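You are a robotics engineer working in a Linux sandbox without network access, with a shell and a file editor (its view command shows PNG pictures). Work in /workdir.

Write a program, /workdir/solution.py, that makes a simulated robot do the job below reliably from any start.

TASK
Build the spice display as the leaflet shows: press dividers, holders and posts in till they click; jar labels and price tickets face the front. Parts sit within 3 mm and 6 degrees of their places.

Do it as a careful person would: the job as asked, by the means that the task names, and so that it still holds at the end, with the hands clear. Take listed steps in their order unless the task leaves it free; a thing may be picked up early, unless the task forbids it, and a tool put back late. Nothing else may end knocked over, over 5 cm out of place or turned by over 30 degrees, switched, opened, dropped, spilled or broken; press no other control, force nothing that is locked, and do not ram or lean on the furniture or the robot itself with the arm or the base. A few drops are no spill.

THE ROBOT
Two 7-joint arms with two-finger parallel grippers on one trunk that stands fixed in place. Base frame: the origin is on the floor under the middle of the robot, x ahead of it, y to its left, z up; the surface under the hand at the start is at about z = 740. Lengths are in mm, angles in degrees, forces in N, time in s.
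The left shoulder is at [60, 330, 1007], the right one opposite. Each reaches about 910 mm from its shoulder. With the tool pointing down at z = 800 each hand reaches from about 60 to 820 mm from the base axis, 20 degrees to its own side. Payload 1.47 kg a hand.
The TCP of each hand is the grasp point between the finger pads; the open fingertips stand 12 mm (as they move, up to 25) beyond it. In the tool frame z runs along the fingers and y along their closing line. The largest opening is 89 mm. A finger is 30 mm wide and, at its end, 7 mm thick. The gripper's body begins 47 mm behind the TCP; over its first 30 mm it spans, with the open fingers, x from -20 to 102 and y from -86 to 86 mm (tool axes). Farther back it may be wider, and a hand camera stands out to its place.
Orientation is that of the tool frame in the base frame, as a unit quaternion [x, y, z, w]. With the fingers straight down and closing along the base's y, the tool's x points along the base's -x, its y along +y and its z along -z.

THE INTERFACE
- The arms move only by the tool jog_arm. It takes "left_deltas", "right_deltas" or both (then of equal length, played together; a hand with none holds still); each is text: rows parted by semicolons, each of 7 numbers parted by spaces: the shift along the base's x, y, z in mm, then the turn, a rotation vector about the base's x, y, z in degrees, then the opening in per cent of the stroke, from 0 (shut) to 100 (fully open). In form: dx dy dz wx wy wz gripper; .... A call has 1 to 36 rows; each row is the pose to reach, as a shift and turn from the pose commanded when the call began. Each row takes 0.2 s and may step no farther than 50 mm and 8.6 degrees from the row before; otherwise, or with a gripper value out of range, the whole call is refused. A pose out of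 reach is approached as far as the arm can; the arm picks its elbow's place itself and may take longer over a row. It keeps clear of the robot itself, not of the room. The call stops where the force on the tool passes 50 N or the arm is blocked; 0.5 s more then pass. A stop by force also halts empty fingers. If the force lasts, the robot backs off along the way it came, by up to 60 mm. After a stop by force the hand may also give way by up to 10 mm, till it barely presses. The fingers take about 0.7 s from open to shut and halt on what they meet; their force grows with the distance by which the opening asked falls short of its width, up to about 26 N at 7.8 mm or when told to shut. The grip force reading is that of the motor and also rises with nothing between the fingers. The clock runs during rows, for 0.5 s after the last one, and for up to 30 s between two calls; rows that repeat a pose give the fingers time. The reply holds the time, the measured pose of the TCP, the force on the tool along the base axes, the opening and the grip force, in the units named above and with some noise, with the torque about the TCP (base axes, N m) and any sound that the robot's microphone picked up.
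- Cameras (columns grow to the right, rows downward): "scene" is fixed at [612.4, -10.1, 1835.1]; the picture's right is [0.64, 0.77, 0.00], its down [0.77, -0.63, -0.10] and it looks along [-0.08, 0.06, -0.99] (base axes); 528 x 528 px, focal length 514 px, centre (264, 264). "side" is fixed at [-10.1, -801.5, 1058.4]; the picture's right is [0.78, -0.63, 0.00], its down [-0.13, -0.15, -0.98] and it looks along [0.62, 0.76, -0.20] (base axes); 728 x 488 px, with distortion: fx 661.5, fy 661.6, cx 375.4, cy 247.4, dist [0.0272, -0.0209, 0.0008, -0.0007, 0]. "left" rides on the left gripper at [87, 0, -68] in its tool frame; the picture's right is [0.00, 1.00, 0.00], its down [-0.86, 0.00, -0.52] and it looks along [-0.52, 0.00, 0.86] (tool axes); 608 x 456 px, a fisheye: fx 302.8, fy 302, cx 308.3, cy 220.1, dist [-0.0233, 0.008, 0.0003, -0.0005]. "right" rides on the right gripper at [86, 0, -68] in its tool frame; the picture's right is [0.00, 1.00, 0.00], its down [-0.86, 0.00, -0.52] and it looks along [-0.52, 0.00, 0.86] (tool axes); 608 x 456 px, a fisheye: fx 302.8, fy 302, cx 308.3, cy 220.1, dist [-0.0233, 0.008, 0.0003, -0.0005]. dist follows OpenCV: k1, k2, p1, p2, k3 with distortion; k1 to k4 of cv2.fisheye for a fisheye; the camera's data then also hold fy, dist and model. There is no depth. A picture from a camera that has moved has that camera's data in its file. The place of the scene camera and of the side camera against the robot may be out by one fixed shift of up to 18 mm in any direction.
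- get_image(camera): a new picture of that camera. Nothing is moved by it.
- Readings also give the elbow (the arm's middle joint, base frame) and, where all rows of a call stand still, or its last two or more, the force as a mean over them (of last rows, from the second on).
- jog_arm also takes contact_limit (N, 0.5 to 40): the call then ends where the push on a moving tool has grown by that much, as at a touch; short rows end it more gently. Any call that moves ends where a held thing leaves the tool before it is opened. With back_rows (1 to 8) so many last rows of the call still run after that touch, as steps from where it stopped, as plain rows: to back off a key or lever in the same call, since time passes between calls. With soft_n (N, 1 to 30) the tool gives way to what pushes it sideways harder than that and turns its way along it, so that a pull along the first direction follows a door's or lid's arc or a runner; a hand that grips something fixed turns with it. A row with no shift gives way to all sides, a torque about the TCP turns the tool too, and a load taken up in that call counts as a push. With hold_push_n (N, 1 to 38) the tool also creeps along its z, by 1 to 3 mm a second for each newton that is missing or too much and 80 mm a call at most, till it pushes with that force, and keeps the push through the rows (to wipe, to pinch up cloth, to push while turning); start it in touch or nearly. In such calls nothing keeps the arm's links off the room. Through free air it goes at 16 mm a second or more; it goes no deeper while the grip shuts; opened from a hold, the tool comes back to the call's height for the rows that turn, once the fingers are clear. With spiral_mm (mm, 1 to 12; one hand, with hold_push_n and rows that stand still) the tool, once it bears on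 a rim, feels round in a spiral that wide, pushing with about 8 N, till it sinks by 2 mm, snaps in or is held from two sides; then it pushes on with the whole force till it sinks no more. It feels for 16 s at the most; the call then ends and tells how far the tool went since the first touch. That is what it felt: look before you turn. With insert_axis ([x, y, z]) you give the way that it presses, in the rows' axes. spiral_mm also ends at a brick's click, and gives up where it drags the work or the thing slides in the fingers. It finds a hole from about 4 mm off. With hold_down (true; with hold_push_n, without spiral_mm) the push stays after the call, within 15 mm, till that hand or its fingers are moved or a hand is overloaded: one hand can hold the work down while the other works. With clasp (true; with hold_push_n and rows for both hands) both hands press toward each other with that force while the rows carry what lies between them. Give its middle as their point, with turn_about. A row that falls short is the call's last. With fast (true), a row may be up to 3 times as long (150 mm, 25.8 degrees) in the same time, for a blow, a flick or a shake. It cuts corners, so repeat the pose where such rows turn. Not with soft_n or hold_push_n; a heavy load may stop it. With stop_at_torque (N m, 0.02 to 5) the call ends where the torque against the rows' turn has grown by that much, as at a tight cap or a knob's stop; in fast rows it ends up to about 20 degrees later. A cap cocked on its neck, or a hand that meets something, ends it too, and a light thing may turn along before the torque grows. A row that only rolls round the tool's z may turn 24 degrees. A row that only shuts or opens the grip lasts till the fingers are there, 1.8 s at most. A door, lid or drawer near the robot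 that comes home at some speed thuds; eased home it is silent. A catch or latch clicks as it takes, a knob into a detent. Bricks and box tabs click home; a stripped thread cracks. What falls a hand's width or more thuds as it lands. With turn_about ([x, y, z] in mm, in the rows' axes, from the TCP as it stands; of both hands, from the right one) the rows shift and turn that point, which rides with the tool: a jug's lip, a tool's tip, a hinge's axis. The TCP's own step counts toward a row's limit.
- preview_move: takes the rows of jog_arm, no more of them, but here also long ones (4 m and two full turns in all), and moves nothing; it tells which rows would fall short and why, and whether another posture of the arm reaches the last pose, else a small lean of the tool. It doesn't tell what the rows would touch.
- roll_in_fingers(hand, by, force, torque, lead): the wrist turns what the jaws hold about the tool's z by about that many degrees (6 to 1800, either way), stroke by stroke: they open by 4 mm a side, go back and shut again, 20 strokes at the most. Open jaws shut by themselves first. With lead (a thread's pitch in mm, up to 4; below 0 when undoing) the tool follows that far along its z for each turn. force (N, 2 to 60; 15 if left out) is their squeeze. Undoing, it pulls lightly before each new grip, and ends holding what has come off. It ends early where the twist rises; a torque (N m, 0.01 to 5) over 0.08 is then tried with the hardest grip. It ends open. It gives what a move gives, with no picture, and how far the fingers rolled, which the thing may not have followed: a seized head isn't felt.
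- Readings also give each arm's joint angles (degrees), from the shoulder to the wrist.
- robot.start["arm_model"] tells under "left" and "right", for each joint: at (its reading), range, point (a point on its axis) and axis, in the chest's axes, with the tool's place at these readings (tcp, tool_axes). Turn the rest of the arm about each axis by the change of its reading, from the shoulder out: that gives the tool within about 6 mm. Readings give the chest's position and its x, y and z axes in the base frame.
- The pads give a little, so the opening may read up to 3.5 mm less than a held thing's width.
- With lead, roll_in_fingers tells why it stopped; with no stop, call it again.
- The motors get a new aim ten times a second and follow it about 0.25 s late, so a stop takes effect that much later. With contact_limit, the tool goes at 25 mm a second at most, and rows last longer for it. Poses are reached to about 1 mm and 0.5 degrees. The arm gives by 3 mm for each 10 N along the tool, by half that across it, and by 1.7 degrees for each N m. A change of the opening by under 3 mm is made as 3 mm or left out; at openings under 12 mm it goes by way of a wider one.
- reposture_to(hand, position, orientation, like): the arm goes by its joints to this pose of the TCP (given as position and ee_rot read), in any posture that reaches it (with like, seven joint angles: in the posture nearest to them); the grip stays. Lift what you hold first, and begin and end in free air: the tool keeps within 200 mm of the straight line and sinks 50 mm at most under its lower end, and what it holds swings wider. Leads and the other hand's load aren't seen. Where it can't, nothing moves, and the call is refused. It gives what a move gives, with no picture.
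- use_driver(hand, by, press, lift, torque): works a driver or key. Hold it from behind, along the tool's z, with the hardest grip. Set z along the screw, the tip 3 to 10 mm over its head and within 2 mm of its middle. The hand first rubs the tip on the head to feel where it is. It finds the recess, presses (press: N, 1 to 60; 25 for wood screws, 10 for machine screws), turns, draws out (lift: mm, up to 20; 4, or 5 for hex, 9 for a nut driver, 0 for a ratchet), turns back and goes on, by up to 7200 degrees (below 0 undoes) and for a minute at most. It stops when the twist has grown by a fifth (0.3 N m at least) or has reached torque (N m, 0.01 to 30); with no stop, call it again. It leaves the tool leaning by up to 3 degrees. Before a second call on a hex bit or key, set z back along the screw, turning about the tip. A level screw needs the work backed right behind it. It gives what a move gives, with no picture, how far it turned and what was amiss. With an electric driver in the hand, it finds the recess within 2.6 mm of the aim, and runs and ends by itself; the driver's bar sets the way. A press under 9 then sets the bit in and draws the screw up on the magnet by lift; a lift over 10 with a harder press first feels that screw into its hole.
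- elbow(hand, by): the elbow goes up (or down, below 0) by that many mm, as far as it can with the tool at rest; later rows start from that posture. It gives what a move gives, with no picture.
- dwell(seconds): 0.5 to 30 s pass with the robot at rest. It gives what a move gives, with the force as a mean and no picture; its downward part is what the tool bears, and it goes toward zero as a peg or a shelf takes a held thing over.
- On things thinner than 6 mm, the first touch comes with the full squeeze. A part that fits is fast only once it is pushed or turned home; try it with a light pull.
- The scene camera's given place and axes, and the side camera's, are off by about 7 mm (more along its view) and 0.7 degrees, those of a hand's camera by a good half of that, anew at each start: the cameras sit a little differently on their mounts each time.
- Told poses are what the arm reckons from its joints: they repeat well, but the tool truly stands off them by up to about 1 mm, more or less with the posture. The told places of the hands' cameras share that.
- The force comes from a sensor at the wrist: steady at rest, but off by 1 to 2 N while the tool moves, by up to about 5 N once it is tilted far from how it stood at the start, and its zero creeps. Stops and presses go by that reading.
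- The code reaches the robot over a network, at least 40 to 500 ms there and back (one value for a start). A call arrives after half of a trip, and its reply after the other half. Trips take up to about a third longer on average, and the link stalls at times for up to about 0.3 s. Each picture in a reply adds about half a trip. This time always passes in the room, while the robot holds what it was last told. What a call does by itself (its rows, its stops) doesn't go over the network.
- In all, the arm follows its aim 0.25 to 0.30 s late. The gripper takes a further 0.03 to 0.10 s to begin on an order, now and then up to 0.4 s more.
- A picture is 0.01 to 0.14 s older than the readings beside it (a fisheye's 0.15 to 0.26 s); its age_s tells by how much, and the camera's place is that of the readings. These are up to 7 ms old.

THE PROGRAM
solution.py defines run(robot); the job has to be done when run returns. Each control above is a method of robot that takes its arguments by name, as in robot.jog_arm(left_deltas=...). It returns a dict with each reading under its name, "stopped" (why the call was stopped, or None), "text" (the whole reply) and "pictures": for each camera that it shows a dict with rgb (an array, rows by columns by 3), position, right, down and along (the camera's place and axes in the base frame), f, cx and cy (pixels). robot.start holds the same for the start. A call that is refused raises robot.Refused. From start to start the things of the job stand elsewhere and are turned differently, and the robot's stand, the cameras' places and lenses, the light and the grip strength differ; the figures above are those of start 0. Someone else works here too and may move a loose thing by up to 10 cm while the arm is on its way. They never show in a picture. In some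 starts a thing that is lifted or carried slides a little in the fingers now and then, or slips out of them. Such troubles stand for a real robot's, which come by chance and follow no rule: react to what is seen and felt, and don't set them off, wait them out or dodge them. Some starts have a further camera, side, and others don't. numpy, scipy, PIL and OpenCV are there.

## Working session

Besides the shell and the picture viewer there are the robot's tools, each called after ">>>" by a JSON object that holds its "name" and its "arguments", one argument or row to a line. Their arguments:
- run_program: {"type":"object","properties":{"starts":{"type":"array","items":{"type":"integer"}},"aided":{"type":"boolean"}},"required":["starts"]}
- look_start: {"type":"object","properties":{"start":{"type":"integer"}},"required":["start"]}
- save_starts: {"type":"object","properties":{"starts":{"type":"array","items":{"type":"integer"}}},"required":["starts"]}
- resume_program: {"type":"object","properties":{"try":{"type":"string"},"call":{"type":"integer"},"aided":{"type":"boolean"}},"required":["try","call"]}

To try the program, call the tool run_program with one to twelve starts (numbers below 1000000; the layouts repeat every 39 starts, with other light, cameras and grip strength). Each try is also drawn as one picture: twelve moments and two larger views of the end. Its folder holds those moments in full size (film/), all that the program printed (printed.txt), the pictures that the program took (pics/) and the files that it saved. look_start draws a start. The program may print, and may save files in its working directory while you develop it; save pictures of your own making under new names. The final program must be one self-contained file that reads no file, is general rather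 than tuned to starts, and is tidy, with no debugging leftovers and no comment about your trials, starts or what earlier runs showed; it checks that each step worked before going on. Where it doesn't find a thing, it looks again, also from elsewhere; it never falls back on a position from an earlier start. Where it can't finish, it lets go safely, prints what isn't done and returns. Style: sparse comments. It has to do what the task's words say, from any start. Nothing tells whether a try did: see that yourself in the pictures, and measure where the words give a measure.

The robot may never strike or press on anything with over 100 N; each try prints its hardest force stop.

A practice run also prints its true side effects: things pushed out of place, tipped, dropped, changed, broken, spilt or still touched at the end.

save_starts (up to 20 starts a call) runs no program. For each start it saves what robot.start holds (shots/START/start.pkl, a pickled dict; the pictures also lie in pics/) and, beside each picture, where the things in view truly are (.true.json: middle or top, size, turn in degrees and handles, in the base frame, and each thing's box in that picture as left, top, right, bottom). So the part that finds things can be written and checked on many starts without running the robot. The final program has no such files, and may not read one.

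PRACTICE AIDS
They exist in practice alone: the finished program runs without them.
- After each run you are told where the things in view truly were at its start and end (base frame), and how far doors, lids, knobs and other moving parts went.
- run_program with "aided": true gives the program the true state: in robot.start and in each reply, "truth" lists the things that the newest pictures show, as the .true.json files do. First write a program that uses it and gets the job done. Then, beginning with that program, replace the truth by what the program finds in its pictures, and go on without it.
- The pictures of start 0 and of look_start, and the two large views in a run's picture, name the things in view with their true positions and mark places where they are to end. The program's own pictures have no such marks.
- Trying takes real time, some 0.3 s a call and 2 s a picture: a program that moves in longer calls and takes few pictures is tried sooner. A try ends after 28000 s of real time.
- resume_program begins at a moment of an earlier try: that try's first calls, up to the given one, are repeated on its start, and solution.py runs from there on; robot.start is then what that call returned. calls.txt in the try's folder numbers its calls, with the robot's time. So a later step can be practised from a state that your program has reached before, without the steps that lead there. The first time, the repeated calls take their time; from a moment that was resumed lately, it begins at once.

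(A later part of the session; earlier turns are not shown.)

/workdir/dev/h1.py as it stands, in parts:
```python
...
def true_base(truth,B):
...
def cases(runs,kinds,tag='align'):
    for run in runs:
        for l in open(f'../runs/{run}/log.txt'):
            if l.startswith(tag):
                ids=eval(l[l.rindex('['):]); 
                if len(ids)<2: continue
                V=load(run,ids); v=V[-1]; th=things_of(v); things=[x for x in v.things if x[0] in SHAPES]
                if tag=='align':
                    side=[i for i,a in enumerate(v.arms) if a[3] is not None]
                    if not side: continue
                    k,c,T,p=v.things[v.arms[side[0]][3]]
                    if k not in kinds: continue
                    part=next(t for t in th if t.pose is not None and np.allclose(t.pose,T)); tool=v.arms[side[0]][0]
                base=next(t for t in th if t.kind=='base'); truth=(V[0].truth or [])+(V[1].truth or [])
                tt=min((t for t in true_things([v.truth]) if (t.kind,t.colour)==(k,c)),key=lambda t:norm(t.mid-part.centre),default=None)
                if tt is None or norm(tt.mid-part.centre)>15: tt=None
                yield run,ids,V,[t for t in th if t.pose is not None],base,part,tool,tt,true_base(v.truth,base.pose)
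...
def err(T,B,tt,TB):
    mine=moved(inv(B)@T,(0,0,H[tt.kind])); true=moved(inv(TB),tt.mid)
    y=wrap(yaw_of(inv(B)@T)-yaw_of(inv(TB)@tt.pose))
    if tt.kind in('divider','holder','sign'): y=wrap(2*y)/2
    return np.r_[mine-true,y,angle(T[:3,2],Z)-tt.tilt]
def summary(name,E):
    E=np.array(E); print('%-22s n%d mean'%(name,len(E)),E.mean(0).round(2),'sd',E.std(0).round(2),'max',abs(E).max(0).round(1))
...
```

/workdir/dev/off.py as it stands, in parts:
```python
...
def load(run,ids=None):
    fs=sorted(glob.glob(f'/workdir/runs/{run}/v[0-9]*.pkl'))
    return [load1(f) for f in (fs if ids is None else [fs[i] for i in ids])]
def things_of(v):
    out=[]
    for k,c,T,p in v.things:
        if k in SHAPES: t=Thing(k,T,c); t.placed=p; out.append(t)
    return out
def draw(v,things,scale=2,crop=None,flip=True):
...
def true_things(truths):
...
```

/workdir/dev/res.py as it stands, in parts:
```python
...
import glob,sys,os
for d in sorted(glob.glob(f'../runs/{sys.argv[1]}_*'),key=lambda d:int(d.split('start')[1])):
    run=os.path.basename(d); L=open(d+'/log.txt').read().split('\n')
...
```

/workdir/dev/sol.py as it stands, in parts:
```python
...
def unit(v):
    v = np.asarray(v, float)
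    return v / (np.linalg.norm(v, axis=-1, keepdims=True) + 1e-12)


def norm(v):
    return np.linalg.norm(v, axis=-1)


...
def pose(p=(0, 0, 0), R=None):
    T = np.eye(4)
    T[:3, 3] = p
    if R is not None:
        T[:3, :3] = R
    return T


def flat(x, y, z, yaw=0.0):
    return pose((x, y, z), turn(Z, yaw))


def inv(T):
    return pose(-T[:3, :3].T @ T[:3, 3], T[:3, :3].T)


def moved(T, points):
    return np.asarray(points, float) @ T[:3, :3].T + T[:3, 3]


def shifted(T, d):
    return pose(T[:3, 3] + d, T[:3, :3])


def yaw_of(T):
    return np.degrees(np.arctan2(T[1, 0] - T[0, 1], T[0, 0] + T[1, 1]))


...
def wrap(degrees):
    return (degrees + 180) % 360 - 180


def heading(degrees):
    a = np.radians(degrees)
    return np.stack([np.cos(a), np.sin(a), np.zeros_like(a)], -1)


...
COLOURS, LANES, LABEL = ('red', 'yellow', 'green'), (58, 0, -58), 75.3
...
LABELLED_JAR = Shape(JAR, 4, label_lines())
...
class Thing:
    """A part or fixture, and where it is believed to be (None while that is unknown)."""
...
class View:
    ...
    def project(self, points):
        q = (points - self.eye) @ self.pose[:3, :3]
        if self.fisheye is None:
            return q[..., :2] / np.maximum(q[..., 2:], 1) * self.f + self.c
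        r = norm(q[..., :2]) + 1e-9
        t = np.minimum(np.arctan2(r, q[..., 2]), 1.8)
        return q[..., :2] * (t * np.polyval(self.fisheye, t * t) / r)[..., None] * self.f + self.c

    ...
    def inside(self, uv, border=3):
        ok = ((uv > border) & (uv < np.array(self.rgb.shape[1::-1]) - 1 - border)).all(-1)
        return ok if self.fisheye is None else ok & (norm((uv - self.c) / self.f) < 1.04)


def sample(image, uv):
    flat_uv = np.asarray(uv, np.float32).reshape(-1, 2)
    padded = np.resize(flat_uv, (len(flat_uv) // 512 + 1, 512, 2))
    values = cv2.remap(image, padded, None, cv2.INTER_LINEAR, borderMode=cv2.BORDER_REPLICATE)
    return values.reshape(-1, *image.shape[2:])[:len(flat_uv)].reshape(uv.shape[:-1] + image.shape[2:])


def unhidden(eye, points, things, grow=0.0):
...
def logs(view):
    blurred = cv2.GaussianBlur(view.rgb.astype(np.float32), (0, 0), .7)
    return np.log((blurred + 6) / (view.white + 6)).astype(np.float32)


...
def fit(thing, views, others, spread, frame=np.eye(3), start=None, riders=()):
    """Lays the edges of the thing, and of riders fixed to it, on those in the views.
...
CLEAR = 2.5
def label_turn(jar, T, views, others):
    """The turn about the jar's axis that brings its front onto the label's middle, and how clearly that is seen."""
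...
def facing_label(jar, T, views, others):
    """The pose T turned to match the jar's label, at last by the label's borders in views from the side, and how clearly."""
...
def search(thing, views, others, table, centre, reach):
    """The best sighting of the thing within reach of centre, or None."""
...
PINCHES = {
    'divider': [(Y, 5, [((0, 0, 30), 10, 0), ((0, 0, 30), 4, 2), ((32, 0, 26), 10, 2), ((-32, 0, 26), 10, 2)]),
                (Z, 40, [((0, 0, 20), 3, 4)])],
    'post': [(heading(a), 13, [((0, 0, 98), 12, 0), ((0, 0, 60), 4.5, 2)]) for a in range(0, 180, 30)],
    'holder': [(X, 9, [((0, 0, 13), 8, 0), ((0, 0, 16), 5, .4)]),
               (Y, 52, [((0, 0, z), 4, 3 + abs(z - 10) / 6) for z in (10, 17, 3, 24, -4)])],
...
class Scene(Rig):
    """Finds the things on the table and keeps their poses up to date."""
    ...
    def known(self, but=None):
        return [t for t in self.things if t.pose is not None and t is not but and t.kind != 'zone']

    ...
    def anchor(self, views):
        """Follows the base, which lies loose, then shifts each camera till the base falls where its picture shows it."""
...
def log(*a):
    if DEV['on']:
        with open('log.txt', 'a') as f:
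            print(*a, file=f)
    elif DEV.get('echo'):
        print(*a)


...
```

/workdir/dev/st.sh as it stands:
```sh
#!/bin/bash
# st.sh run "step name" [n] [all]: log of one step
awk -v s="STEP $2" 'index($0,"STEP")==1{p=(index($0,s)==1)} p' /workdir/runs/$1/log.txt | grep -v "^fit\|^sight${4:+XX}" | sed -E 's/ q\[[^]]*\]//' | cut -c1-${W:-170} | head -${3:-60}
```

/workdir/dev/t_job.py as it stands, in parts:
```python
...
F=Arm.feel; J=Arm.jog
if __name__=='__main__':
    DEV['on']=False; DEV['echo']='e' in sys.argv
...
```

```bash
cd /workdir/dev; cat > e1.py <<'EOF'
# logged poses vs truth: e1.py 013
from h1 import *
import glob,os,collections
R=collections.defaultdict(list); bad=[]
for d in sorted(glob.glob(f'../runs/{sys.argv[1]}_*')):
    run=os.path.basename(d); kind=None
    for l in open(d+'/log.txt'):
        w=l.split()
        if l.startswith('STEP'): name=w[1:-4]; kind=next(k for k in PINCHES if k in name); col=next((c for c in COLOURS if c in name),None)
        if l.startswith('base'): B=flat(*map(float,re.search(r'\((\S+) (\S+) (\S+) y(\S+) ',l).groups()))
        if w and w[0] in('align','low','inspect') and kind!='post' and 'False' not in l:
            ids=eval(l[l.rindex('['):]); v=pickle.load(open(f'{d}/v{ids[-1]:03d}.pkl','rb'))
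            x,y,z,yaw,t=map(float,re.search(r'\((\S+) (\S+) (\S+) y(\S+) t([0-9.]+)',l).groups()); T=flat(x,y,z,yaw)
            tt=min((t for t in true_things([v['truth']]) if (t.kind,t.colour)==(kind,col)),key=lambda t:norm(t.pose[:3,3]-T[:3,3]),default=None)
            if tt is None or norm(tt.pose[:3,3]-T[:3,3])>15: continue
            TB=true_base(v['truth'],B); TB[2,3]=757.7; e=err(T,B,tt,TB)[:4]; R[kind+' '+w[0]].append(e)
            if norm(e[:2])>1.6 or abs(e[3])>2.2: bad.append((run[9:],' '.join(name),w[0],ids,e.round(1).tolist(),t))
for k in sorted(R): summary(k,R[k])
for b in bad: print(*b)
EOF
python3 e1.py 013
```

```text
divider align          n37 mean [-0.21 -0.46 -0.62 -0.19] sd [0.43 0.51 0.96 0.24] max [1.1 1.6 4.5 0.7]
holder align           n18 mean [-0.17  0.06 -0.31 -0.03] sd [0.32 0.43 0.46 0.26] max [0.6 0.9 1.1 0.5]
jar align              n65 mean [ 0.04 -0.02 -0.42  0.47] sd [0.54 0.41 0.31 1.16] max [1.7 0.9 1.1 4.1]
jar inspect            n49 mean [ 0.25  0.21 -0.37 -0.01] sd [0.52 0.44 0.11 1.51] max [1.6 1.1 0.6 5.7]
jar low                n54 mean [-0.17  0.25 -0.51  0.2 ] sd [0.85 0.56 0.41 1.58] max [2.1 1.9 1.4 5.5]
sign align             n11 mean [ 0.68 -0.53  0.05  0.25] sd [0.75 0.68 0.58 0.79] max [2.  1.7 1.2 2.6]
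sign inspect           n8 mean [ 0.1  -0.25 -0.71  0.01] sd [0.52 0.56 0.09 0.23] max [0.8 1.  0.9 0.4]
ticket align           n27 mean [-0.08 -0.12 -0.26  0.02] sd [0.36 0.41 0.43 0.23] max [0.8 1.2 1.1 0.5]
ticket inspect         n24 mean [-0.18 -0.11 -0.47 -0.23] sd [0.57 0.34 0.08 0.41] max [1.  0.8 0.6 1.3]
1 back red jar low [70, 71] [-1.5, 0.7, -0.8, 1.2] 0.9
1 front red jar align [99, 100] [0.6, -0.2, -0.5, -2.3] 0.7
1 front red jar align [101, 102] [-1.7, -0.2, -0.4, -0.3] 1.2
1 front red jar low [103, 104] [1.8, 0.0, -0.3, -4.1] 1.9
1 front red jar inspect [105, 106] [0.4, -0.1, -0.4, -5.7] 0.6
1 front green jar inspect [113, 114] [1.3, -0.9, -0.3, -2.2] 0.6
1 front yellow jar low [132, 133] [-0.7, 0.5, -1.0, 2.3] 0.2
10 back yellow jar low [96, 97] [-0.8, 1.8, -1.0, 1.1] 1.3
10 front red jar low [106, 107] [2.1, -0.0, -0.1, -5.5] 1.7
10 front red jar inspect [108, 109] [1.6, -0.6, -0.5, -2.3] 0.9
18 divider 2 align [23, 24] [1.1, -1.6, -1.1, -0.3] 0.4
21 front green jar align [107, 108] [0.2, 0.4, -0.4, 4.1] 0.5
21 front green jar low [113, 114] [-0.3, -0.0, -0.8, 3.8] 0.4
21 front green jar inspect [115, 116] [-0.6, 0.5, -0.2, 3.9] 0.4
26 front red jar inspect [93, 94] [0.7, 0.5, -0.3, -2.5] 0.6
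3 back green jar align [91, 92] [-1.6, -0.8, -0.8, 0.4] 0.9
3 front red jar low [108, 109] [1.7, 0.2, 0.1, -2.2] 1.0
3 front red jar inspect [110, 111] [1.1, -0.3, -0.3, -2.9] 0.8
3 front yellow jar low [126, 127] [-1.6, -0.6, -0.4, 1.3] 0.5
3 sign align [138, 139] [1.2, -1.6, 1.2, 2.6] 1.0
3 sign align [140, 141] [1.9, -1.7, 0.7, 0.4] 2.3
3 sign align [142, 143] [2.0, 0.0, 0.4, 0.4] 0.2
4 front red jar low [91, 92] [-1.7, 0.4, -0.2, 0.4] 1.2
4 front yellow jar align [105, 106] [1.6, -0.1, 0.1, -2.0] 1.2
7 back yellow jar low [105, 106] [-0.0, 1.9, -0.6, -0.8] 0.8
7 front red jar low [121, 122] [1.4, -0.2, -0.1, -2.8] 1.1
7 front green jar align [126, 127] [0.3, 0.6, -0.3, 3.6] 0.3
7 front yellow jar align [133, 134] [0.6, -0.1, 0.2, 2.7] 0.6
7 front yellow jar low [135, 136] [-0.6, 0.4, -0.6, 2.4] 0.2
```

```bash
cd /workdir/dev; cat > rec.py <<'EOF'
# anchored two-view records: rec.py 013 builds rec_013.pkl; records(batches,kinds,tags) yields them
from h1 import *
import glob,os,collections
class Rec: pass
def scene_of(v):
    job=Scene.__new__(Job); job.things=[t for t in things_of(v)]; job.base=next(t for t in job.things if t.kind=='base')
    job.parts=[t for t in job.things if t.kind in PINCHES]; job.table=v.table; return job
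def build(batch):
    out=[]
    for d in sorted(glob.glob(f'../runs/{batch}_*')):
        run=os.path.basename(d)
        for l in open(d+'/log.txt'):
            w=l.split()
            if l.startswith('STEP'): name=w[1:-4]; kind=next(k for k in PINCHES if k in name); col=next((c for c in COLOURS if c in name),None); first=True
            if w and w[0]=='plan': first=True
            if w and w[0] in('align','low','inspect'):
                ids=eval(l[l.rindex('['):])
                if len(ids)<2: continue
                V=load(run,ids); job=scene_of(V[-1]); p=np.array([float(x) for x in re.search(r'\((\S+) (\S+) (\S+) y',l).groups()])
                i=min((i for i,t in enumerate(job.things) if (t.kind,t.colour)==(kind,col) and t.pose is not None),key=lambda i:norm(job.things[i].pose[:3,3]-p))
                job.anchor(V)
                out.append(dict(run=run,ids=ids,tag=w[0],name=' '.join(name),kind=kind,first=first,part=i,poses=[(v.pose,v.sag) for v in V],things=[t.pose for t in job.things])); first=False
    pickle.dump(out,open(f'rec_{batch}.pkl','wb'))
def records(batches,kinds,tags):
    for b in batches:
        for d in pickle.load(open(f'rec_{b}.pkl','rb')):
            if d['kind'] in kinds and d['tag'] in tags:
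                r=Rec(); r.__dict__.update(d); r.V=load(r.run,r.ids); r.job=job=scene_of(r.V[-1])
                for v,(P,s) in zip(r.V,r.poses): v.pose,v.sag=P,s
                for t,T in zip(job.things,r.things): t.pose=T
                r.part=part=job.things[r.part]; r.others=job.known(part); r.B=job.base.pose; r.tool=r.V[-1].arms[r.V[-1].name=='right'][0]
                r.tt=min((t for t in true_things([r.V[-1].truth]) if (t.kind,t.colour)==(part.kind,part.colour)),key=lambda t:norm(t.mid-part.centre),default=None)
                if r.tt is None or norm(r.tt.mid-part.centre)>15: continue
                r.TB=true_base(r.V[-1].truth,r.B); r.TB[2,3]=757.7; r.err=lambda T,r=r:err(T,r.B,r.tt,r.TB); r.id=f'{r.run[1:3]}/{r.run[9:]} {r.name} {r.tag} {r.ids}'
                yield r
if __name__=='__main__': build(sys.argv[1])
EOF
time python3 rec.py 013
cat > e2.py <<'EOF'
from rec import *
R=collections.defaultdict(list)
for r in records(['013'],sys.argv[1].split(','),('align','low')):
    part=r.part; sight=unit(part.centre-r.V[-1].eye); st=shifted(part.pose,r.V[-1].sag*r.first); k=r.kind+(' first' if r.first else ' '+r.tag)
    def f(sp,ds): return max((fit(part,r.V,r.others,np.array(sp),r.tool[:3,:3],shifted(st,d*sight)) for d in ds),key=lambda x:x[1])
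    wide=f((2,.4,2.5,.3,3,.3),(0,3,-3)); tight=f((1,.4,1,.2,.6,.2) if r.first else (.5,.4,.5,.2,.4,.2),(0,))
    E=lambda T:np.r_[r.err(T)[:3],r.err(T)[4],norm((moved(inv(r.B),T[:3,3])-moved(inv(r.TB),r.tt.pose[:3,3]))[:2])*(r.tt.tilt<1)]
    R[k+' prior'].append(E(st)); R[k+' wide'].append(E(wide[0])); R[k+' tight'].append(E(tight[0]))
    for m in(.03,.06): R[k+' mix%.2f'%m].append(E(wide[0] if wide[1]>tight[1]+m else tight[0]))
    if wide[1]>tight[1]+.03: print(r.id,'%.2f %.2f'%(wide[1],tight[1]),E(wide[0]).round(1),E(tight[0]).round(1),r.tt.tilt)
for k in sorted(R): summary(k,R[k])
EOF
time python3 e2.py jar
```

```text
13/1 front red jar low [103, 104] 0.72 0.66 [ 0.5 -0.  -0.3  0.9  0. ] [-0.5 -0.1 -0.7 -0.8  0. ] 1
13/10 back yellow jar low [96, 97] 0.73 0.70 [-0.3  1.  -1.   0.3  0. ] [ 0.2  0.1 -0.5 -0.8  0. ] 1
13/3 front yellow jar low [122, 123] 0.85 0.81 [-0.7  0.2 -0.7  0.7  1.2] [-0.3  0.2 -0.5  0.1  0.4] 0
13/4 front red jar low [91, 92] 0.79 0.72 [-0.9  0.5 -0.2  0.3  0. ] [-0.1  0.5  0.1 -0.9  0. ] 1
13/4 front yellow jar low [109, 110] 0.82 0.74 [-0.5 -0.  -0.   1.1  0. ] [ 0.7 -0.1  0.4 -0.8  0. ] 1
jar align mix0.03      n20 mean [-0.21 -0.15 -0.33 -0.22  0.21] sd [0.48 0.4  0.24 0.51 0.24] max [1.2 1.  0.7 0.8 0.6]
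jar align mix0.06      n20 mean [-0.21 -0.15 -0.33 -0.22  0.21] sd [0.48 0.4  0.24 0.51 0.24] max [1.2 1.  0.7 0.8 0.6]
jar align prior        n20 mean [-0.22 -0.14 -0.41 -0.24  0.21] sd [0.53 0.42 0.34 0.51 0.25] max [1.2 1.  1.  0.9 0.8]
jar align tight        n20 mean [-0.21 -0.15 -0.33 -0.22  0.21] sd [0.48 0.4  0.24 0.51 0.24] max [1.2 1.  0.7 0.8 0.6]
jar align wide         n20 mean [-0.13 -0.13 -0.31 -0.03  0.3 ] sd [0.47 0.38 0.28 0.53 0.38] max [1.2 1.  0.8 1.1 1.4]
jar first mix0.03      n51 mean [-0.06 -0.01 -0.47  0.06  0.37] sd [0.32 0.41 0.29 0.35 0.29] max [0.8 1.  1.  0.9 1.1]
jar first mix0.06      n51 mean [-0.06 -0.01 -0.47  0.06  0.37] sd [0.32 0.41 0.29 0.35 0.29] max [0.8 1.  1.  0.9 1.1]
jar first prior        n51 mean [-0.16 -0.08 -0.57  0.04  0.42] sd [0.34 0.46 0.47 0.36 0.32] max [1.  1.  2.5 1.  1.1]
jar first tight        n51 mean [-0.06 -0.01 -0.47  0.06  0.37] sd [0.32 0.41 0.29 0.35 0.29] max [0.8 1.  1.  0.9 1.1]
jar first wide         n51 mean [-0.04 -0.01 -0.46  0.12  0.43] sd [0.35 0.43 0.31 0.34 0.36] max [0.9 1.  1.  0.9 1.7]
jar low mix0.03        n46 mean [-0.07  0.16 -0.44  0.07  0.37] sd [0.43 0.33 0.29 0.46 0.33] max [1.  1.  1.2 1.1 1.2]
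jar low mix0.06        n46 mean [-0.07  0.13 -0.43 -0.01  0.35] sd [0.42 0.31 0.28 0.46 0.31] max [1.  0.7 1.2 1.1 0.9]
jar low prior          n46 mean [-0.01  0.08 -0.32 -0.1   0.31] sd [0.39 0.33 0.34 0.46 0.29] max [0.9 0.8 1.3 1.  1. ]
jar low tight          n46 mean [-0.02  0.13 -0.42 -0.07  0.35] sd [0.41 0.31 0.31 0.47 0.31] max [1.  0.7 1.2 1.  0.9]
jar low wide           n46 mean [-0.16  0.21 -0.5   0.32  0.6 ] sd [0.5  0.4  0.33 0.55 0.59] max [1.3 1.4 1.2 1.6 2.1]
real	3m35.127s
user	6m28.208s
sys	0m3.885s

real	0m26.897s
user	0m30.278s
sys	0m0.807s
```

```bash
cd /workdir/dev; cat > e3.py <<'EOF'
from rec import *
R=collections.defaultdict(list); ims=[]
for r in records(['013'],['jar'],('align','inspect')):
    part=r.part; st=shifted(part.pose,r.V[-1].sag*(r.first and r.tag=='align'))
    T=fit(part,r.V,r.others,np.array((1,.4,1,.2,.6,.2)),r.tool[:3,:3],st)[0] if r.tag=='align' else fit(part,r.V,r.others,(1.5,1.5,.3,.3,.3,0))[0]
    d,m=label_turn(part,T,r.V,r.others); U,_=facing_label(part,T,r.V,r.others)
    e=moved(inv(T),r.V[0].eye); ec,ef=r.err(T@flat(0,0,0,d))[3],r.err(U)[3]
    if m>CLEAR:
        R[r.tag+' '+part.colour].append(np.r_[r.err(U)[:2],ec,ef])
        if abs(ef)>2.2:
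            print(r.id,'m%.1f az%.0f coarse %.1f fine %.1f'%(m,wrap(np.degrees(np.arctan2(e[1],e[0]))-180),ec,ef))
            v=r.V[0]; v.rgb=(255*(v.rgb/255.)**.6).astype(np.uint8); ims.append(draw(v,[Thing('jar',U,part.colour,LABELLED_JAR)],4,(moved(U,(0,0,38)),45)))
    else: R[r.tag+' unclear'].append(np.r_[r.err(U)[:2],ec,ef])
for k in sorted(R): summary(k,R[k])
ims=(ims+[ims[0]*0]*6)[:6]; cv2.imwrite('../view/s.png',np.concatenate([np.concatenate(ims[i:i+3],1) for i in (0,3)])[...,::-1])
EOF
python3 e3.py
```

```text
13/1 front red jar align [101, 102] m5.2 az69 coarse -2.1 fine -2.2
13/1 front red jar inspect [105, 106] m3.2 az54 coarse -6.0 fine -5.5
13/10 front green jar inspect [114, 115] m5.6 az54 coarse 2.0 fine 2.6
13/21 back red jar inspect [79, 80] m4.0 az54 coarse -2.0 fine -2.6
13/21 front green jar align [107, 108] m4.3 az54 coarse 2.9 fine 4.0
13/26 front red jar inspect [93, 94] m3.5 az54 coarse -3.1 fine -2.3
13/7 front green jar align [126, 127] m4.6 az56 coarse 3.4 fine 3.1
13/7 front yellow jar align [133, 134] m4.5 az57 coarse 4.1 fine 2.8
align green            n21 mean [-0.1  -0.1   1.52  0.46] sd [0.37 0.39 1.74 1.21] max [0.8 0.9 3.7 4. ]
align red              n20 mean [-0.    0.01  1.08  0.19] sd [0.31 0.38 1.21 0.83] max [0.7 0.8 2.8 2.2]
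align unclear          n6 mean [ -0.36  -0.26 -38.45 -38.45] sd [ 0.52  0.54 52.74 52.74] max [  1.2   1.  115.1 115.1]
align yellow           n24 mean [-0.11 -0.    2.83  0.83] sd [0.32 0.4  1.11 1.09] max [0.8 0.9 4.4 2.8]
inspect green          n16 mean [ 0.09 -0.04  1.43  0.31] sd [0.31 0.32 0.98 0.97] max [0.6 0.6 3.  2.6]
inspect red            n12 mean [ 0.13 -0.06 -1.8  -0.82] sd [0.24 0.28 1.86 2.01] max [0.5 0.5 6.  5.5]
inspect unclear        n20 mean [ 0.13  0.12 11.55 11.55] sd [ 0.33  0.39 24.95 24.95] max [ 0.8  0.9 72.9 72.9]
```

View /workdir/view/s.png

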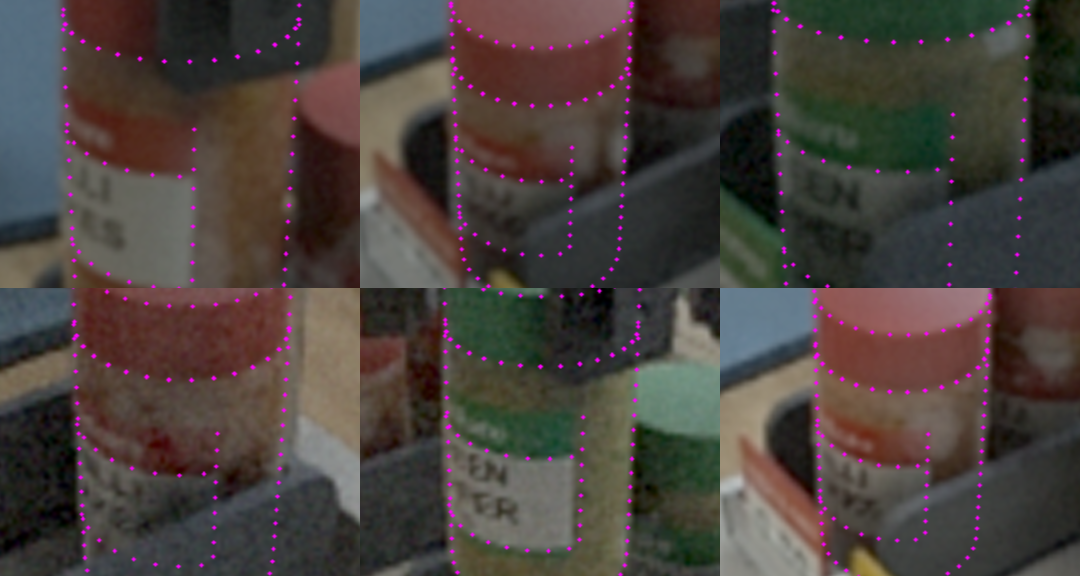

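```bash
cd /workdir/dev; cat > e4.py <<'EOF'
from rec import *
def label_end(T, views, others, ch=2):
    degrees, drops, whole = np.arange(-13, 13.1, .5), 0, 1e-6
    for view, side in itertools.product(views, (1, -1)):
        normals = heading(180 + side * LABEL + degrees)
        points = moved(T, normals[:, None] * 23.2 + np.outer(np.arange(21, 43), Z))
        uv, towards = view.project(points), view.eye - points[26, 11]
        rows = (view.inside(uv) & unhidden(view.eye, points.reshape(-1, 3), others + view.blockers, 1).reshape(53, -1)).all(0)
        facing = unit(towards) @ T[:3, :3] @ normals[26]
        if facing > .5 and rows.any():
            blue = np.exp(sample(logs(view), uv[:, rows])[..., ch]).mean(1)
            weight = rows.sum() * facing * 200 / norm(towards)
            drops, whole = drops - weight * side * np.gradient(blue) / blue.max(), whole + weight
    if whole<.5: return 0,0,0
    drops = ndimage.gaussian_filter1d(drops/whole, 2)
    peak = np.maximum(drops - .6*drops.max(), 0)*(abs(degrees-degrees[drops.argmax()])<5)
    return degrees @ peak / (peak.sum()+1e-9), drops.max()*2, whole
R=collections.defaultdict(list); ims=[]
for r in records(['013'],['jar'],('align','inspect')):
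    part=r.part; st=shifted(part.pose,r.V[-1].sag*(r.first and r.tag=='align'))
    T=fit(part,r.V,r.others,np.array((1,.4,1,.2,.6,.2)),r.tool[:3,:3],st)[0] if r.tag=='align' else fit(part,r.V,r.others,(1.5,1.5,.3,.3,.3,0))[0]
    if abs(r.err(T)[3])>15: continue
    U=fit(part,r.V[:1],r.others,(.6,.6,.2,0,0,0),start=T)[0]; es=[]
    for W in (T,U):
        d,s,w=label_end(W,r.V,r.others); es.append(r.err(W@flat(0,0,0,d))[3])
    if w>1.5 and s>.03:
        R[r.tag+' '+part.colour].append(es+[s*10,w])
        if abs(es[0])>2: print(r.id,np.round(es,1),'s%.3f w%.1f'%(s,w))
    else: R[r.tag+' unclear'].append(es+[s*10,w])
for k in sorted(R): summary(k,R[k])
print(np.round(R['inspect unclear'],1).tolist())
EOF
python3 e4.py
```

```text
13/1 front red jar align [101, 102] [-2.2 -1.5] s0.065 w16.0
13/1 front red jar inspect [105, 106] [-2.6 -2.9] s0.052 w2.2
13/4 front yellow jar align [107, 108] [-3.2 -3. ] s0.090 w9.3
align green            n20 mean [-0.26  0.25  0.95 16.04] sd [0.58 0.65 0.16 3.77] max [ 1.3  1.3  1.4 21.1]
align red              n19 mean [-0.04  0.34  0.78 14.18] sd [0.76 1.07 0.13 2.23] max [ 2.2  2.4  1.1 20.6]
align unclear          n2 mean [1.16 1.16 0.   0.  ] sd [0.23 0.23 0.   0.  ] max [1.4 1.4 0.  0. ]
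align yellow           n24 mean [ 0.29  0.72  0.96 12.36] sd [0.99 0.96 0.12 2.85] max [ 3.2  3.   1.3 20.8]
inspect green          n16 mean [ 0.02 -0.04  0.98  2.77] sd [0.72 0.86 0.18 0.35] max [1.7 2.  1.4 3.7]
inspect red            n12 mean [0.09 0.36 0.89 2.57] sd [1.2  1.55 0.16 0.31] max [2.6 2.9 1.1 3.2]
inspect unclear        n20 mean [0.35 0.35 0.   0.  ] sd [1.06 1.06 0.   0.  ] max [2. 2. 0. 0.]
[[2.0, 2.0, 0.0, 0.0], [2.0, 2.0, 0.0, 0.0], [-0.9, -0.9, 0.0, 0.0], [2.0, 2.0, 0.0, 0.0], [-0.0, -0.0, 0.0, 0.0], [-0.1, -0.1, 0.0, 0.0], [0.9, 0.9, 0.0, 0.0], [-1.1, -1.1, 0.0, 0.0], [-1.1, -1.1, 0.0, 0.0], [0.9, 0.9, 0.0, 0.0], [1.0, 1.0, 0.0, 0.0], [0.9, 0.9, 0.0, 0.0], [0.1, 0.1, 0.0, 0.0], [1.0, 1.0, 0.0, 0.0], [-0.6, -0.6, 0.0, 0.0], [0.4, 0.4, 0.0, 0.0], [0.4, 0.4, 0.0, 0.0], [-1.6, -1.6, 0.0, 0.0], [-0.6, -0.6, 0.0, 0.0], [1.3, 1.3, 0.0, 0.0]]
```

```bash
cd /workdir/dev; cat > e5.py <<'EOF'
from h1 import *
import glob,os
out=[]
for d in sorted(glob.glob(f'../runs/{sys.argv[1]}_*')):
    tr=[]
    for l in open(d+'/log.txt'):
        if ' view ' in l:
            i=int(l.split()[2]); tr.append(i)
        if l.startswith('print') and ' jar ' in l:
            x,y,z,yaw,t=map(float,re.search(r'\((\S+) (\S+) (\S+) y(\S+) t([0-9.]+)',l).groups()); m=float(l.split(')')[1].split()[0]); c=l.split()[1]
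            for i in tr[::-1][:25]:
                v=pickle.load(open(f'{d}/v{i:03d}.pkl','rb')); tt=[t for t in true_things([v['truth']]) if (t.kind,t.colour)==('jar',c) and norm(t.pose[:3,3]-(x,y,z))<8]
                if tt: out.append((round(m,1),round(wrap(yaw-yaw_of(tt[0].pose))),d.split('start')[1],c[0],tr[-1])); break
out=sorted(set((m,e,s,c) for m,e,s,c,i in out))
print([(m,e) if abs(e)<7 else (m,e,s,c) for m,e,s,c in out])
EOF
python3 e5.py 013
```

```text
[(0.0, 0), (0.0, 1), (0.0, 2), (0.0, 10, '21', 'r'), (0.0, 13, '3', 'g'), (0.1, -6), (0.1, -3), (0.1, 2), (0.2, -87, '26', 'y'), (0.2, -29, '26', 'g'), (0.2, -3), (0.3, -7, '10', 'y'), (0.5, -93, '1', 'y'), (0.5, 1), (0.6, -1), (0.6, 73, '3', 'y'), (0.7, 2), (0.7, 71, '3', 'r'), (0.8, 1), (0.8, 1), (0.8, 2), (0.8, 2), (0.9, -2), (1.1, -19, '10', 'r'), (1.1, 6), (1.1, 27, '21', 'g'), (1.3, -2), (1.7, 0), (1.8, 2), (1.9, -2), (2.1, -7, '3', 'y'), (2.2, 1), (2.2, 1), (2.2, 3), (2.3, -83, '21', 'y'), (2.3, 6), (2.5, -2), (2.5, 1), (2.6, 1), (2.6, 1), (2.6, 2), (2.6, 73, '7', 'r'), (2.7, 73, '7', 'r'), (2.8, -67, '26', 'g'), (2.8, 2), (2.8, 8, '3', 'y'), (2.9, 1), (2.9, 1), (2.9, 3), (2.9, 3), (2.9, 7, '3', 'y'), (3.0, 2), (3.0, 2), (3.0, 8, '3', 'y'), (3.1, 0), (3.1, 8, '3', 'y'), (3.2, -2), (3.2, -1), (3.2, 0), (3.3, 0), (3.4, 0), (3.4, 0), (3.5, 0), (3.5, 8, '4', 'y'), (3.6, 7, '4', 'y'), (3.7, 0), (3.8, 8, '4', 'y'), (3.9, -3), (3.9, 1), (3.9, 2), (4.0, -1), (4.0, 1), (4.0, 2), (4.0, 9, '4', 'y'), (4.1, 1), (4.1, 2), (4.1, 8, '4', 'y'), (4.2, 0), (4.2, 0), (4.3, 1), (4.3, 2), (4.4, -4), (4.5, -1), (4.5, 0), (4.6, -1), (4.6, 0), (4.7, 0), (4.8, -1), (4.8, 1), (4.8, 2), (4.9, 0), (5.3, -1), (5.6, 1), (5.7, 0), (5.7, 1), (5.8, 1), (6.0, 0), (6.1, 1), (6.2, 0), (6.2, 1), (6.2, 1), (6.3, 0), (6.4, 0), (6.5, 0), (6.5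, 0), (6.5, 1), (6.7, 0), (6.8, 3), (6.9, 2), (7.0, 1), (7.2, 0), (7.2, 0), (7.2, 2), (7.5, 2), (8.3, 1), (8.7, 1), (8.8, 1), (8.9, 1), (9.1, 1), (9.1, 2), (9.2, 2)]
```

```bash
cd /workdir/dev; python3 e2.py divider,holder,ticket,sign | grep -v 'mix0.03'; ./st.sh 013_start7 "divider 4" 40 | grep -A9 '^align' | grep -v view | head -12;  ./st.sh 013_start7 "holder 1" 40 | grep -A4 '^align' | grep -v view| head -12;  ./st.sh 013_start7 "red ticket" 40 | grep -A4 '^align' | grep -v view| head -12
```

```text
13/10 yellow ticket align [66, 67] 0.93 0.77 [-0.  -0.4 -0.1  0.1  0.3] [-0.  -0.4 -3.1  0.1  0.4] 0
13/10 green ticket align [73, 74] 0.94 0.82 [-0.2  0.1  0.2  0.2  0.2] [-0.2  0.1  2.7  0.1  0.3] 0
13/21 divider 4 align [38, 39] 0.79 0.67 [-0.6 -0.5 -1.2  0.4  0.8] [-0.6 -0.7  3.2  0.4  0.8] 0
13/3 holder 2 align [55, 56] 0.75 0.65 [-0.3  0.1 -0.   0.4  0.2] [-0.3 -0.   3.4  0.4  0.3] 0
13/3 sign align [140, 141] 0.64 0.51 [ 2.  -0.6  0.6 -1.7  0. ] [ 1.4 -0.7  1.1 -3.5  0. ] 4
13/7 divider 3 align [28, 29] 0.68 0.54 [-0.8 -0.5  4.5  0.2  1. ] [-0.6 -0.4 12.3  0.1  0.7] 0
13/7 divider 3 align [30, 31] 0.81 0.71 [-0.6 -0.1 -0.8  0.2  0.6] [-0.5  0.2  4.4  0.2  0.5] 0
13/7 red ticket align [67, 68] 0.92 0.87 [ 0.1 -0.2 -0.3  0.3  0.1] [ 0.  -0.2  2.4  0.2  0.2] 0
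divider align mix0.06  n5 mean [-0.36 -0.34 -0.92  0.26  0.88] sd [0.3  0.66 0.21 0.1  0.17] max [0.8 1.2 1.1 0.4 1.1]
divider align prior    n5 mean [-0.36 -0.31  0.22  0.24  0.83] sd [0.33 0.62 2.23 0.09 0.2 ] max [0.9 1.1 4.7 0.4 1. ]
divider align tight    n5 mean [-0.34 -0.29  0.13  0.26  0.86] sd [0.28 0.69 2.16 0.1  0.2 ] max [0.8 1.2 4.4 0.4 1.1]
divider align wide     n5 mean [-0.4  -0.35 -0.98  0.3   0.9 ] sd [0.27 0.69 0.26 0.15 0.18] max [0.8 1.2 1.3 0.6 1.2]
divider first mix0.06  n32 mean [-0.22 -0.52 -0.62  0.26  0.76] sd [0.45 0.46 1.03 0.13 0.37] max [1.1 1.6 4.5 0.5 2. ]
divider first prior    n32 mean [-0.17 -0.24 -0.42  0.25  0.64] sd [0.57 0.36 2.54 0.13 0.36] max [ 1.3  1.1 12.4  0.5  1.8]
divider first tight    n32 mean [-0.21 -0.52 -0.24  0.26  0.76] sd [0.44 0.46 2.4  0.14 0.36] max [ 1.1  1.6 12.3  0.5  2. ]
divider first wide     n32 mean [-0.22 -0.5  -0.58  0.3   0.74] sd [0.45 0.45 1.02 0.15 0.36] max [1.1 1.6 4.5 0.7 1.9]
holder align mix0.06   n2 mean [ 0.04 -0.58 -0.18  0.19  0.59] sd [0.06 0.2  0.05 0.13 0.21] max [0.1 0.8 0.2 0.3 0.8]
holder align prior     n2 mean [-0.03 -0.6  -0.27  0.2   0.61] sd [0.04 0.09 0.07 0.12 0.09] max [0.1 0.7 0.3 0.3 0.7]
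holder align tight     n2 mean [ 0.04 -0.58 -0.18  0.19  0.59] sd [0.06 0.2  0.05 0.13 0.21] max [0.1 0.8 0.2 0.3 0.8]
holder align wide      n2 mean [ 0.05 -0.52 -0.25  0.22  0.52] sd [0.06 0.33 0.22 0.1  0.34] max [0.1 0.8 0.5 0.3 0.9]
holder first mix0.06   n16 mean [-0.2  -0.02 -0.48  0.01  0.36] sd [0.32 0.32 0.4  0.4  0.25] max [0.6 0.6 1.1 0.8 0.7]
holder first prior     n16 mean [-0.42  0.07 -0.6  -0.04  0.54] sd [0.33 0.5  1.19 0.46 0.41] max [0.9 1.  3.7 0.9 1.4]
holder first tight     n16 mean [-0.2  -0.03 -0.27  0.01  0.36] sd [0.33 0.32 1.01 0.4  0.24] max [0.6 0.6 3.4 0.8 0.7]
holder first wide      n16 mean [-0.19  0.1  -0.34  0.14  0.35] sd [0.32 0.35 0.47 0.3  0.27] max [0.6 0.7 1.  0.8 0.8]
sign align mix0.06     n3 mean [ 1.49 -0.51  0.47 -1.72  0.33] sd [0.81 0.46 0.18 1.64 0.47] max [2.1 1.  0.6 3.7 1. ]
sign align prior       n3 mean [ 1.14 -0.64  0.7  -2.41  0.36] sd [0.56 0.51 0.35 1.89 0.51] max [1.8 1.  1.2 3.8 1.1]
sign align tight       n3 mean [ 1.28 -0.53  0.64 -2.32  0.33] sd [0.71 0.46 0.37 1.85 0.47] max [2.1 1.  1.1 3.7 1. ]
sign align wide        n3 mean [ 1.51 -0.5   0.47 -1.72  0.33] sd [0.8  0.46 0.17 1.66 0.47] max [2.1 1.  0.6 3.8 1. ]
sign first mix0.06     n7 mean [ 0.28 -0.18 -0.32  0.25  0.68] sd [0.46 0.42 0.42 0.09 0.28] max [1.1 1.  1.  0.3 1.2]
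sign first prior       n7 mean [-0.01  0.   -0.7   0.25  0.51] sd [0.46 0.34 0.41 0.1  0.28] max [0.8 0.5 1.1 0.4 0.9]
sign first tight       n7 mean [ 0.28 -0.18 -0.32  0.25  0.68] sd [0.46 0.42 0.42 0.09 0.28] max [1.1 1.  1.  0.3 1.2]
sign first wide        n7 mean [ 0.23 -0.23 -0.3   0.24  0.64] sd [0.44 0.41 0.43 0.09 0.29] max [1.1 1.  1.1 0.4 1.1]
ticket align mix0.06   n3 mean [ 0.34 -0.38  0.69 -0.13  0.19] sd [0.24 0.24 1.19 0.5  0.17] max [0.6 0.7 2.4 0.8 0.4]
ticket align prior     n3 mean [ 0.4  -0.33  0.73 -0.08  0.22] sd [0.07 0.35 1.15 0.52 0.17] max [0.4 0.8 2.3 0.8 0.4]
ticket align tight     n3 mean [ 0.34 -0.38  0.69 -0.13  0.19] sd [0.24 0.24 1.19 0.5  0.17] max [0.6 0.7 2.4 0.8 0.4]
ticket align wide      n3 mean [ 0.35 -0.38 -0.23 -0.11  0.21] sd [0.23 0.24 0.09 0.58 0.22] max [0.6 0.7 0.3 0.9 0.5]
ticket first mix0.06   n24 mean [-0.17 -0.01 -0.19  0.2   0.47] sd [0.32 0.4  0.44 0.12 0.28] max [0.8 1.  0.9 0.4 1.1]
ticket first prior     n24 mean [-0.28 -0.21 -0.04  0.14  0.69] sd [0.31 0.6  1.11 0.1  0.34] max [0.8 1.6 3.7 0.3 1.7]
ticket first tight     n24 mean [-0.17 -0.01 -0.21  0.2   0.47] sd [0.32 0.41 0.95 0.12 0.28] max [0.8 1.  3.1 0.4 1.1]
ticket first wide      n24 mean [-0.16  0.02 -0.24  0.46  0.49] sd [0.33 0.41 0.47 0.29 0.28] max [0.8 0.9 1.1 1.3 1.2]
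align 0 (559.9 -28.0 775.9 y-0.6 t0.4) 1.14 0.48 True [35, 36]
  #126 t315 jog r (560.4 -26.3 813.7 y180 t0) F[-0.4  0.4  0.2] g5.0   
  #127 t318 jog r (560.6 -26.3 807.5 y180 t0) F[-0.4 -0.3 -0.1] g5.0 22 row 13 (right hand): touch 
seat divider False (560.2 -26.7 762.1 y-0.5 t0.2) (559.9 -27.1 757.1 y-0.4 t0.0)
  #128 t320 jog r (560.2 -26.9 820.6 y180 t0) F[-0.3  0.4  0.1] g5.0 6  
  #129 t321 jog r (560.2 -26.6 821.9 y-180 t0) F[-0.3  0.4  0.1] g5.0   
base (568.5 60.0 757.1 y-0.4 t0.0) 0.66 6354.34
align 0 (559.7 -27.1 776.2 y-0.0 t0.2) 0.54 0.39 True [37, 38]
  #132 t324 jog r (560.2 -26.3 813.7 y-180 t0) F[-0.2  0.3  0.3] g5.0   
  #133 t327 jog r (560.1 -26.6 802.4 y180 t0) F[-0.8 -0.2  2. ] g5.0 28 3 [0, 0, -1] row 3 (right hand): it sank and bears again, or is held from two sides the right tool
seat divider True (559.7 -27.6 756.7 y-0.6 t0.4) (559.9 -27.0 757.1 y-0.4 t0.0)
  #134 t328 jog r (560.1 -26.6 802.4 y180 t0) F[-0.2  0.5  0.4] g20.8   
align 0 (499.3 119.2 777.0 y-0.6 t0.2) 1.93 0.25 True [50, 51]
  #185 t444 jog r (498.4 117.6 797.2 y-90 t0) F[0.  0.7 0.5] g8.9   
  #186 t452 jog r (495.0 113.2 794.4 y-91 t0) F[0.4 0.5 1. ] g8.9 28 3 [0, 0, -1] row 3 (right hand): it sank and bears again, or is held from two sides the right tool we
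seat holder False (495.6 113.7 765.1 y-1.3 t0.3) (498.4 117.9 757.1 y-0.4 t0.0)
  #187 t454 jog r (494.7 113.2 804.2 y-91 t0) F[0.2 0.6 0.4] g8.9 6  
--
align 0 (498.4 117.6 773.0 y-0.5 t0.6) 3.4 0.61 True [52, 53]
  #194 t475 jog r (498.5 117.5 803.5 y-90 t0) F[0.3 0.4 0.4] g8.9   
base (568.2 59.3 757.1 y-0.3 t0.0) 0.71 4293.27
align 1 (499.0 117.7 771.3 y-0.5 t0.2) 0.58 0.29 True [54, 55]
  #197 t477 jog r (498.4 117.8 800.3 y-90 t0) F[0.3 0.6 0.4] g8.9   
  #198 t486 jog r (496.5 116.7 789.2 y-90 t2) F[1.  1.1 0.1] g9.2 28 3 [0, 0, -1] row 3 (right hand): it sank and bears again, or is held from two sides the right tool we
align 0 (499.1 118.5 788.8 y-0.0 t0.5) 2.24 0.55 True [65, 66]
  #255 t621 jog l (496.2 117.2 833.7 y90 t0) F[0.  0.2 0.3] g2.0   
  #256 t624 jog l (497.1 117.4 816.0 y90 t0) F[0.3 0.1 0.5] g2.0 5 row 14 (left hand): touch 
seat red ticket False (497.8 118.7 764.2 y0.1 t0.3) (497.2 118.2 760.9 y-0.2 t0.0)
  #257 t628 jog l (496.2 117.6 840.7 y90 t0) F[ 0.2 -0.1  0. ] g2.0 6  
--
align 0 (496.8 117.6 787.1 y-0.5 t0.3) 3.12 0.4 True [67, 68]
  #261 t632 jog l (497.1 117.3 839.5 y90 t1) F[0.3 0.  0.1] g2.0   
base (567.0 60.2 757.1 y-0.2 t0.0) 0.74 5649.52
align 1 (497.1 118.3 785.1 y-0.6 t0.3) 0.46 0.5 True [69, 70]
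  #264 t635 jog l (497.4 116.9 836.1 y90 t1) F[0.1 0.3 0. ] g2.0   
  #265 t653 jog l (499.4 117.6 815.1 y91 t1) F[-3.8 -3.1  9.1] g2.3 8 3 [0, 0, -1]  the left tool went since the first touch: [2.0, 0.6, -0.6]
```

```bash
cd /workdir; for f in runs/013*/log.txt; do awk '/^plan/{p=$0} /^  #.*jog/{a=b;b=$0} /^TROUBLE.*slipped/{print FILENAME; print substr(p,1,140); print substr(b,1,60), substr(b,index(b,"row"),8); n=1} /^found/&&n{print; n=0}' $f; done
```

```text
runs/013_start10/log.txt
plan yellow ticket (498.1 440.9 751.2 y-0.6 t0.0) 0.38 left (498.1 440.9 801.2 y89 t0) 28 left (547.8 60.5 811.0 y90 t0) 18
  #258 t663 jog l (498.2 441.3 814.7 y90 t0) F[ 0.2 -0.2 -0. row 4 (l
found yellow ticket (495.2 439.8 748.9 y-1.3 t4.8) 1.01
runs/013_start10/log.txt
plan red jar (597.6 440.1 751.1 y-21.1 t0.1) 0.27 left (597.7 440.0 840.4 y159 t0) 72 left (587.2 118.5 846.5 y180 t0) 62
  #387 t930 jog l (597.7 440.6 934.9 y159 t0) F[0.3 0.4 0. ] row 6 (l
found red jar (598.3 440.1 751.2 y-22.4 t0.0) 1.24
runs/013_start21/log.txt
plan divider (468.0 -163.7 752.6 y179.9 t0.3) 0.34 right (468.0 -163.5 797.6 y180 t0) 31 right (559.6 139.1 803.3 y-180 t0) 21
  #93 t266 jog r (560.3 139.3 823.9 y-180 t0) F[ 0.2  0.4 -0 row 19 (
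found divider (559.8 138.9 758.9 y0.4 t0.9) 1.24
runs/013_start3/log.txt
plan divider (517.6 -161.7 750.7 y-0.2 t0.0) 0.91 right (513.8 -161.7 795.2 y180 t15) 31 right (606.4 146.5 801.2 y180 t15) 21
  #72 t218 jog r (515.1 -155.6 839.7 y180 t15) F[-0.1 -0.6   row 6 (r
found divider (517.5 -162.1 752.5 y-0.1 t0.3) 1.13
runs/013_start3/log.txt
plan post (715.2 -300.9 760.6 y-0.3 t0.0) 0.72 right (711.8 -300.8 871.2 y180 t15) 39 right (682.1 -22.5 867.2 y-150 t15) 29
  #166 t421 jog r (682.1 -21.6 930.9 y-151 t14) F[ 0.1 -0.3  row 18 (
found post (685.8 -21.0 762.1 y10.3 t0.1) 1.05
runs/013_start3/log.txt
plan sign (663.7 -240.7 750.7 y-0.3 t0.0) 3.24 right (663.7 -247.2 804.0 y-90 t30) 38 right (686.9 53.4 924.9 y-90 t30) 28
  #502 t1248 jog r (664.5 -247.1 958.7 y-91 t30) F[ 0.6 -0.4 row 11 (
found sign (663.4 -240.8 805.4 y-0.3 t179.9) 1.25
```

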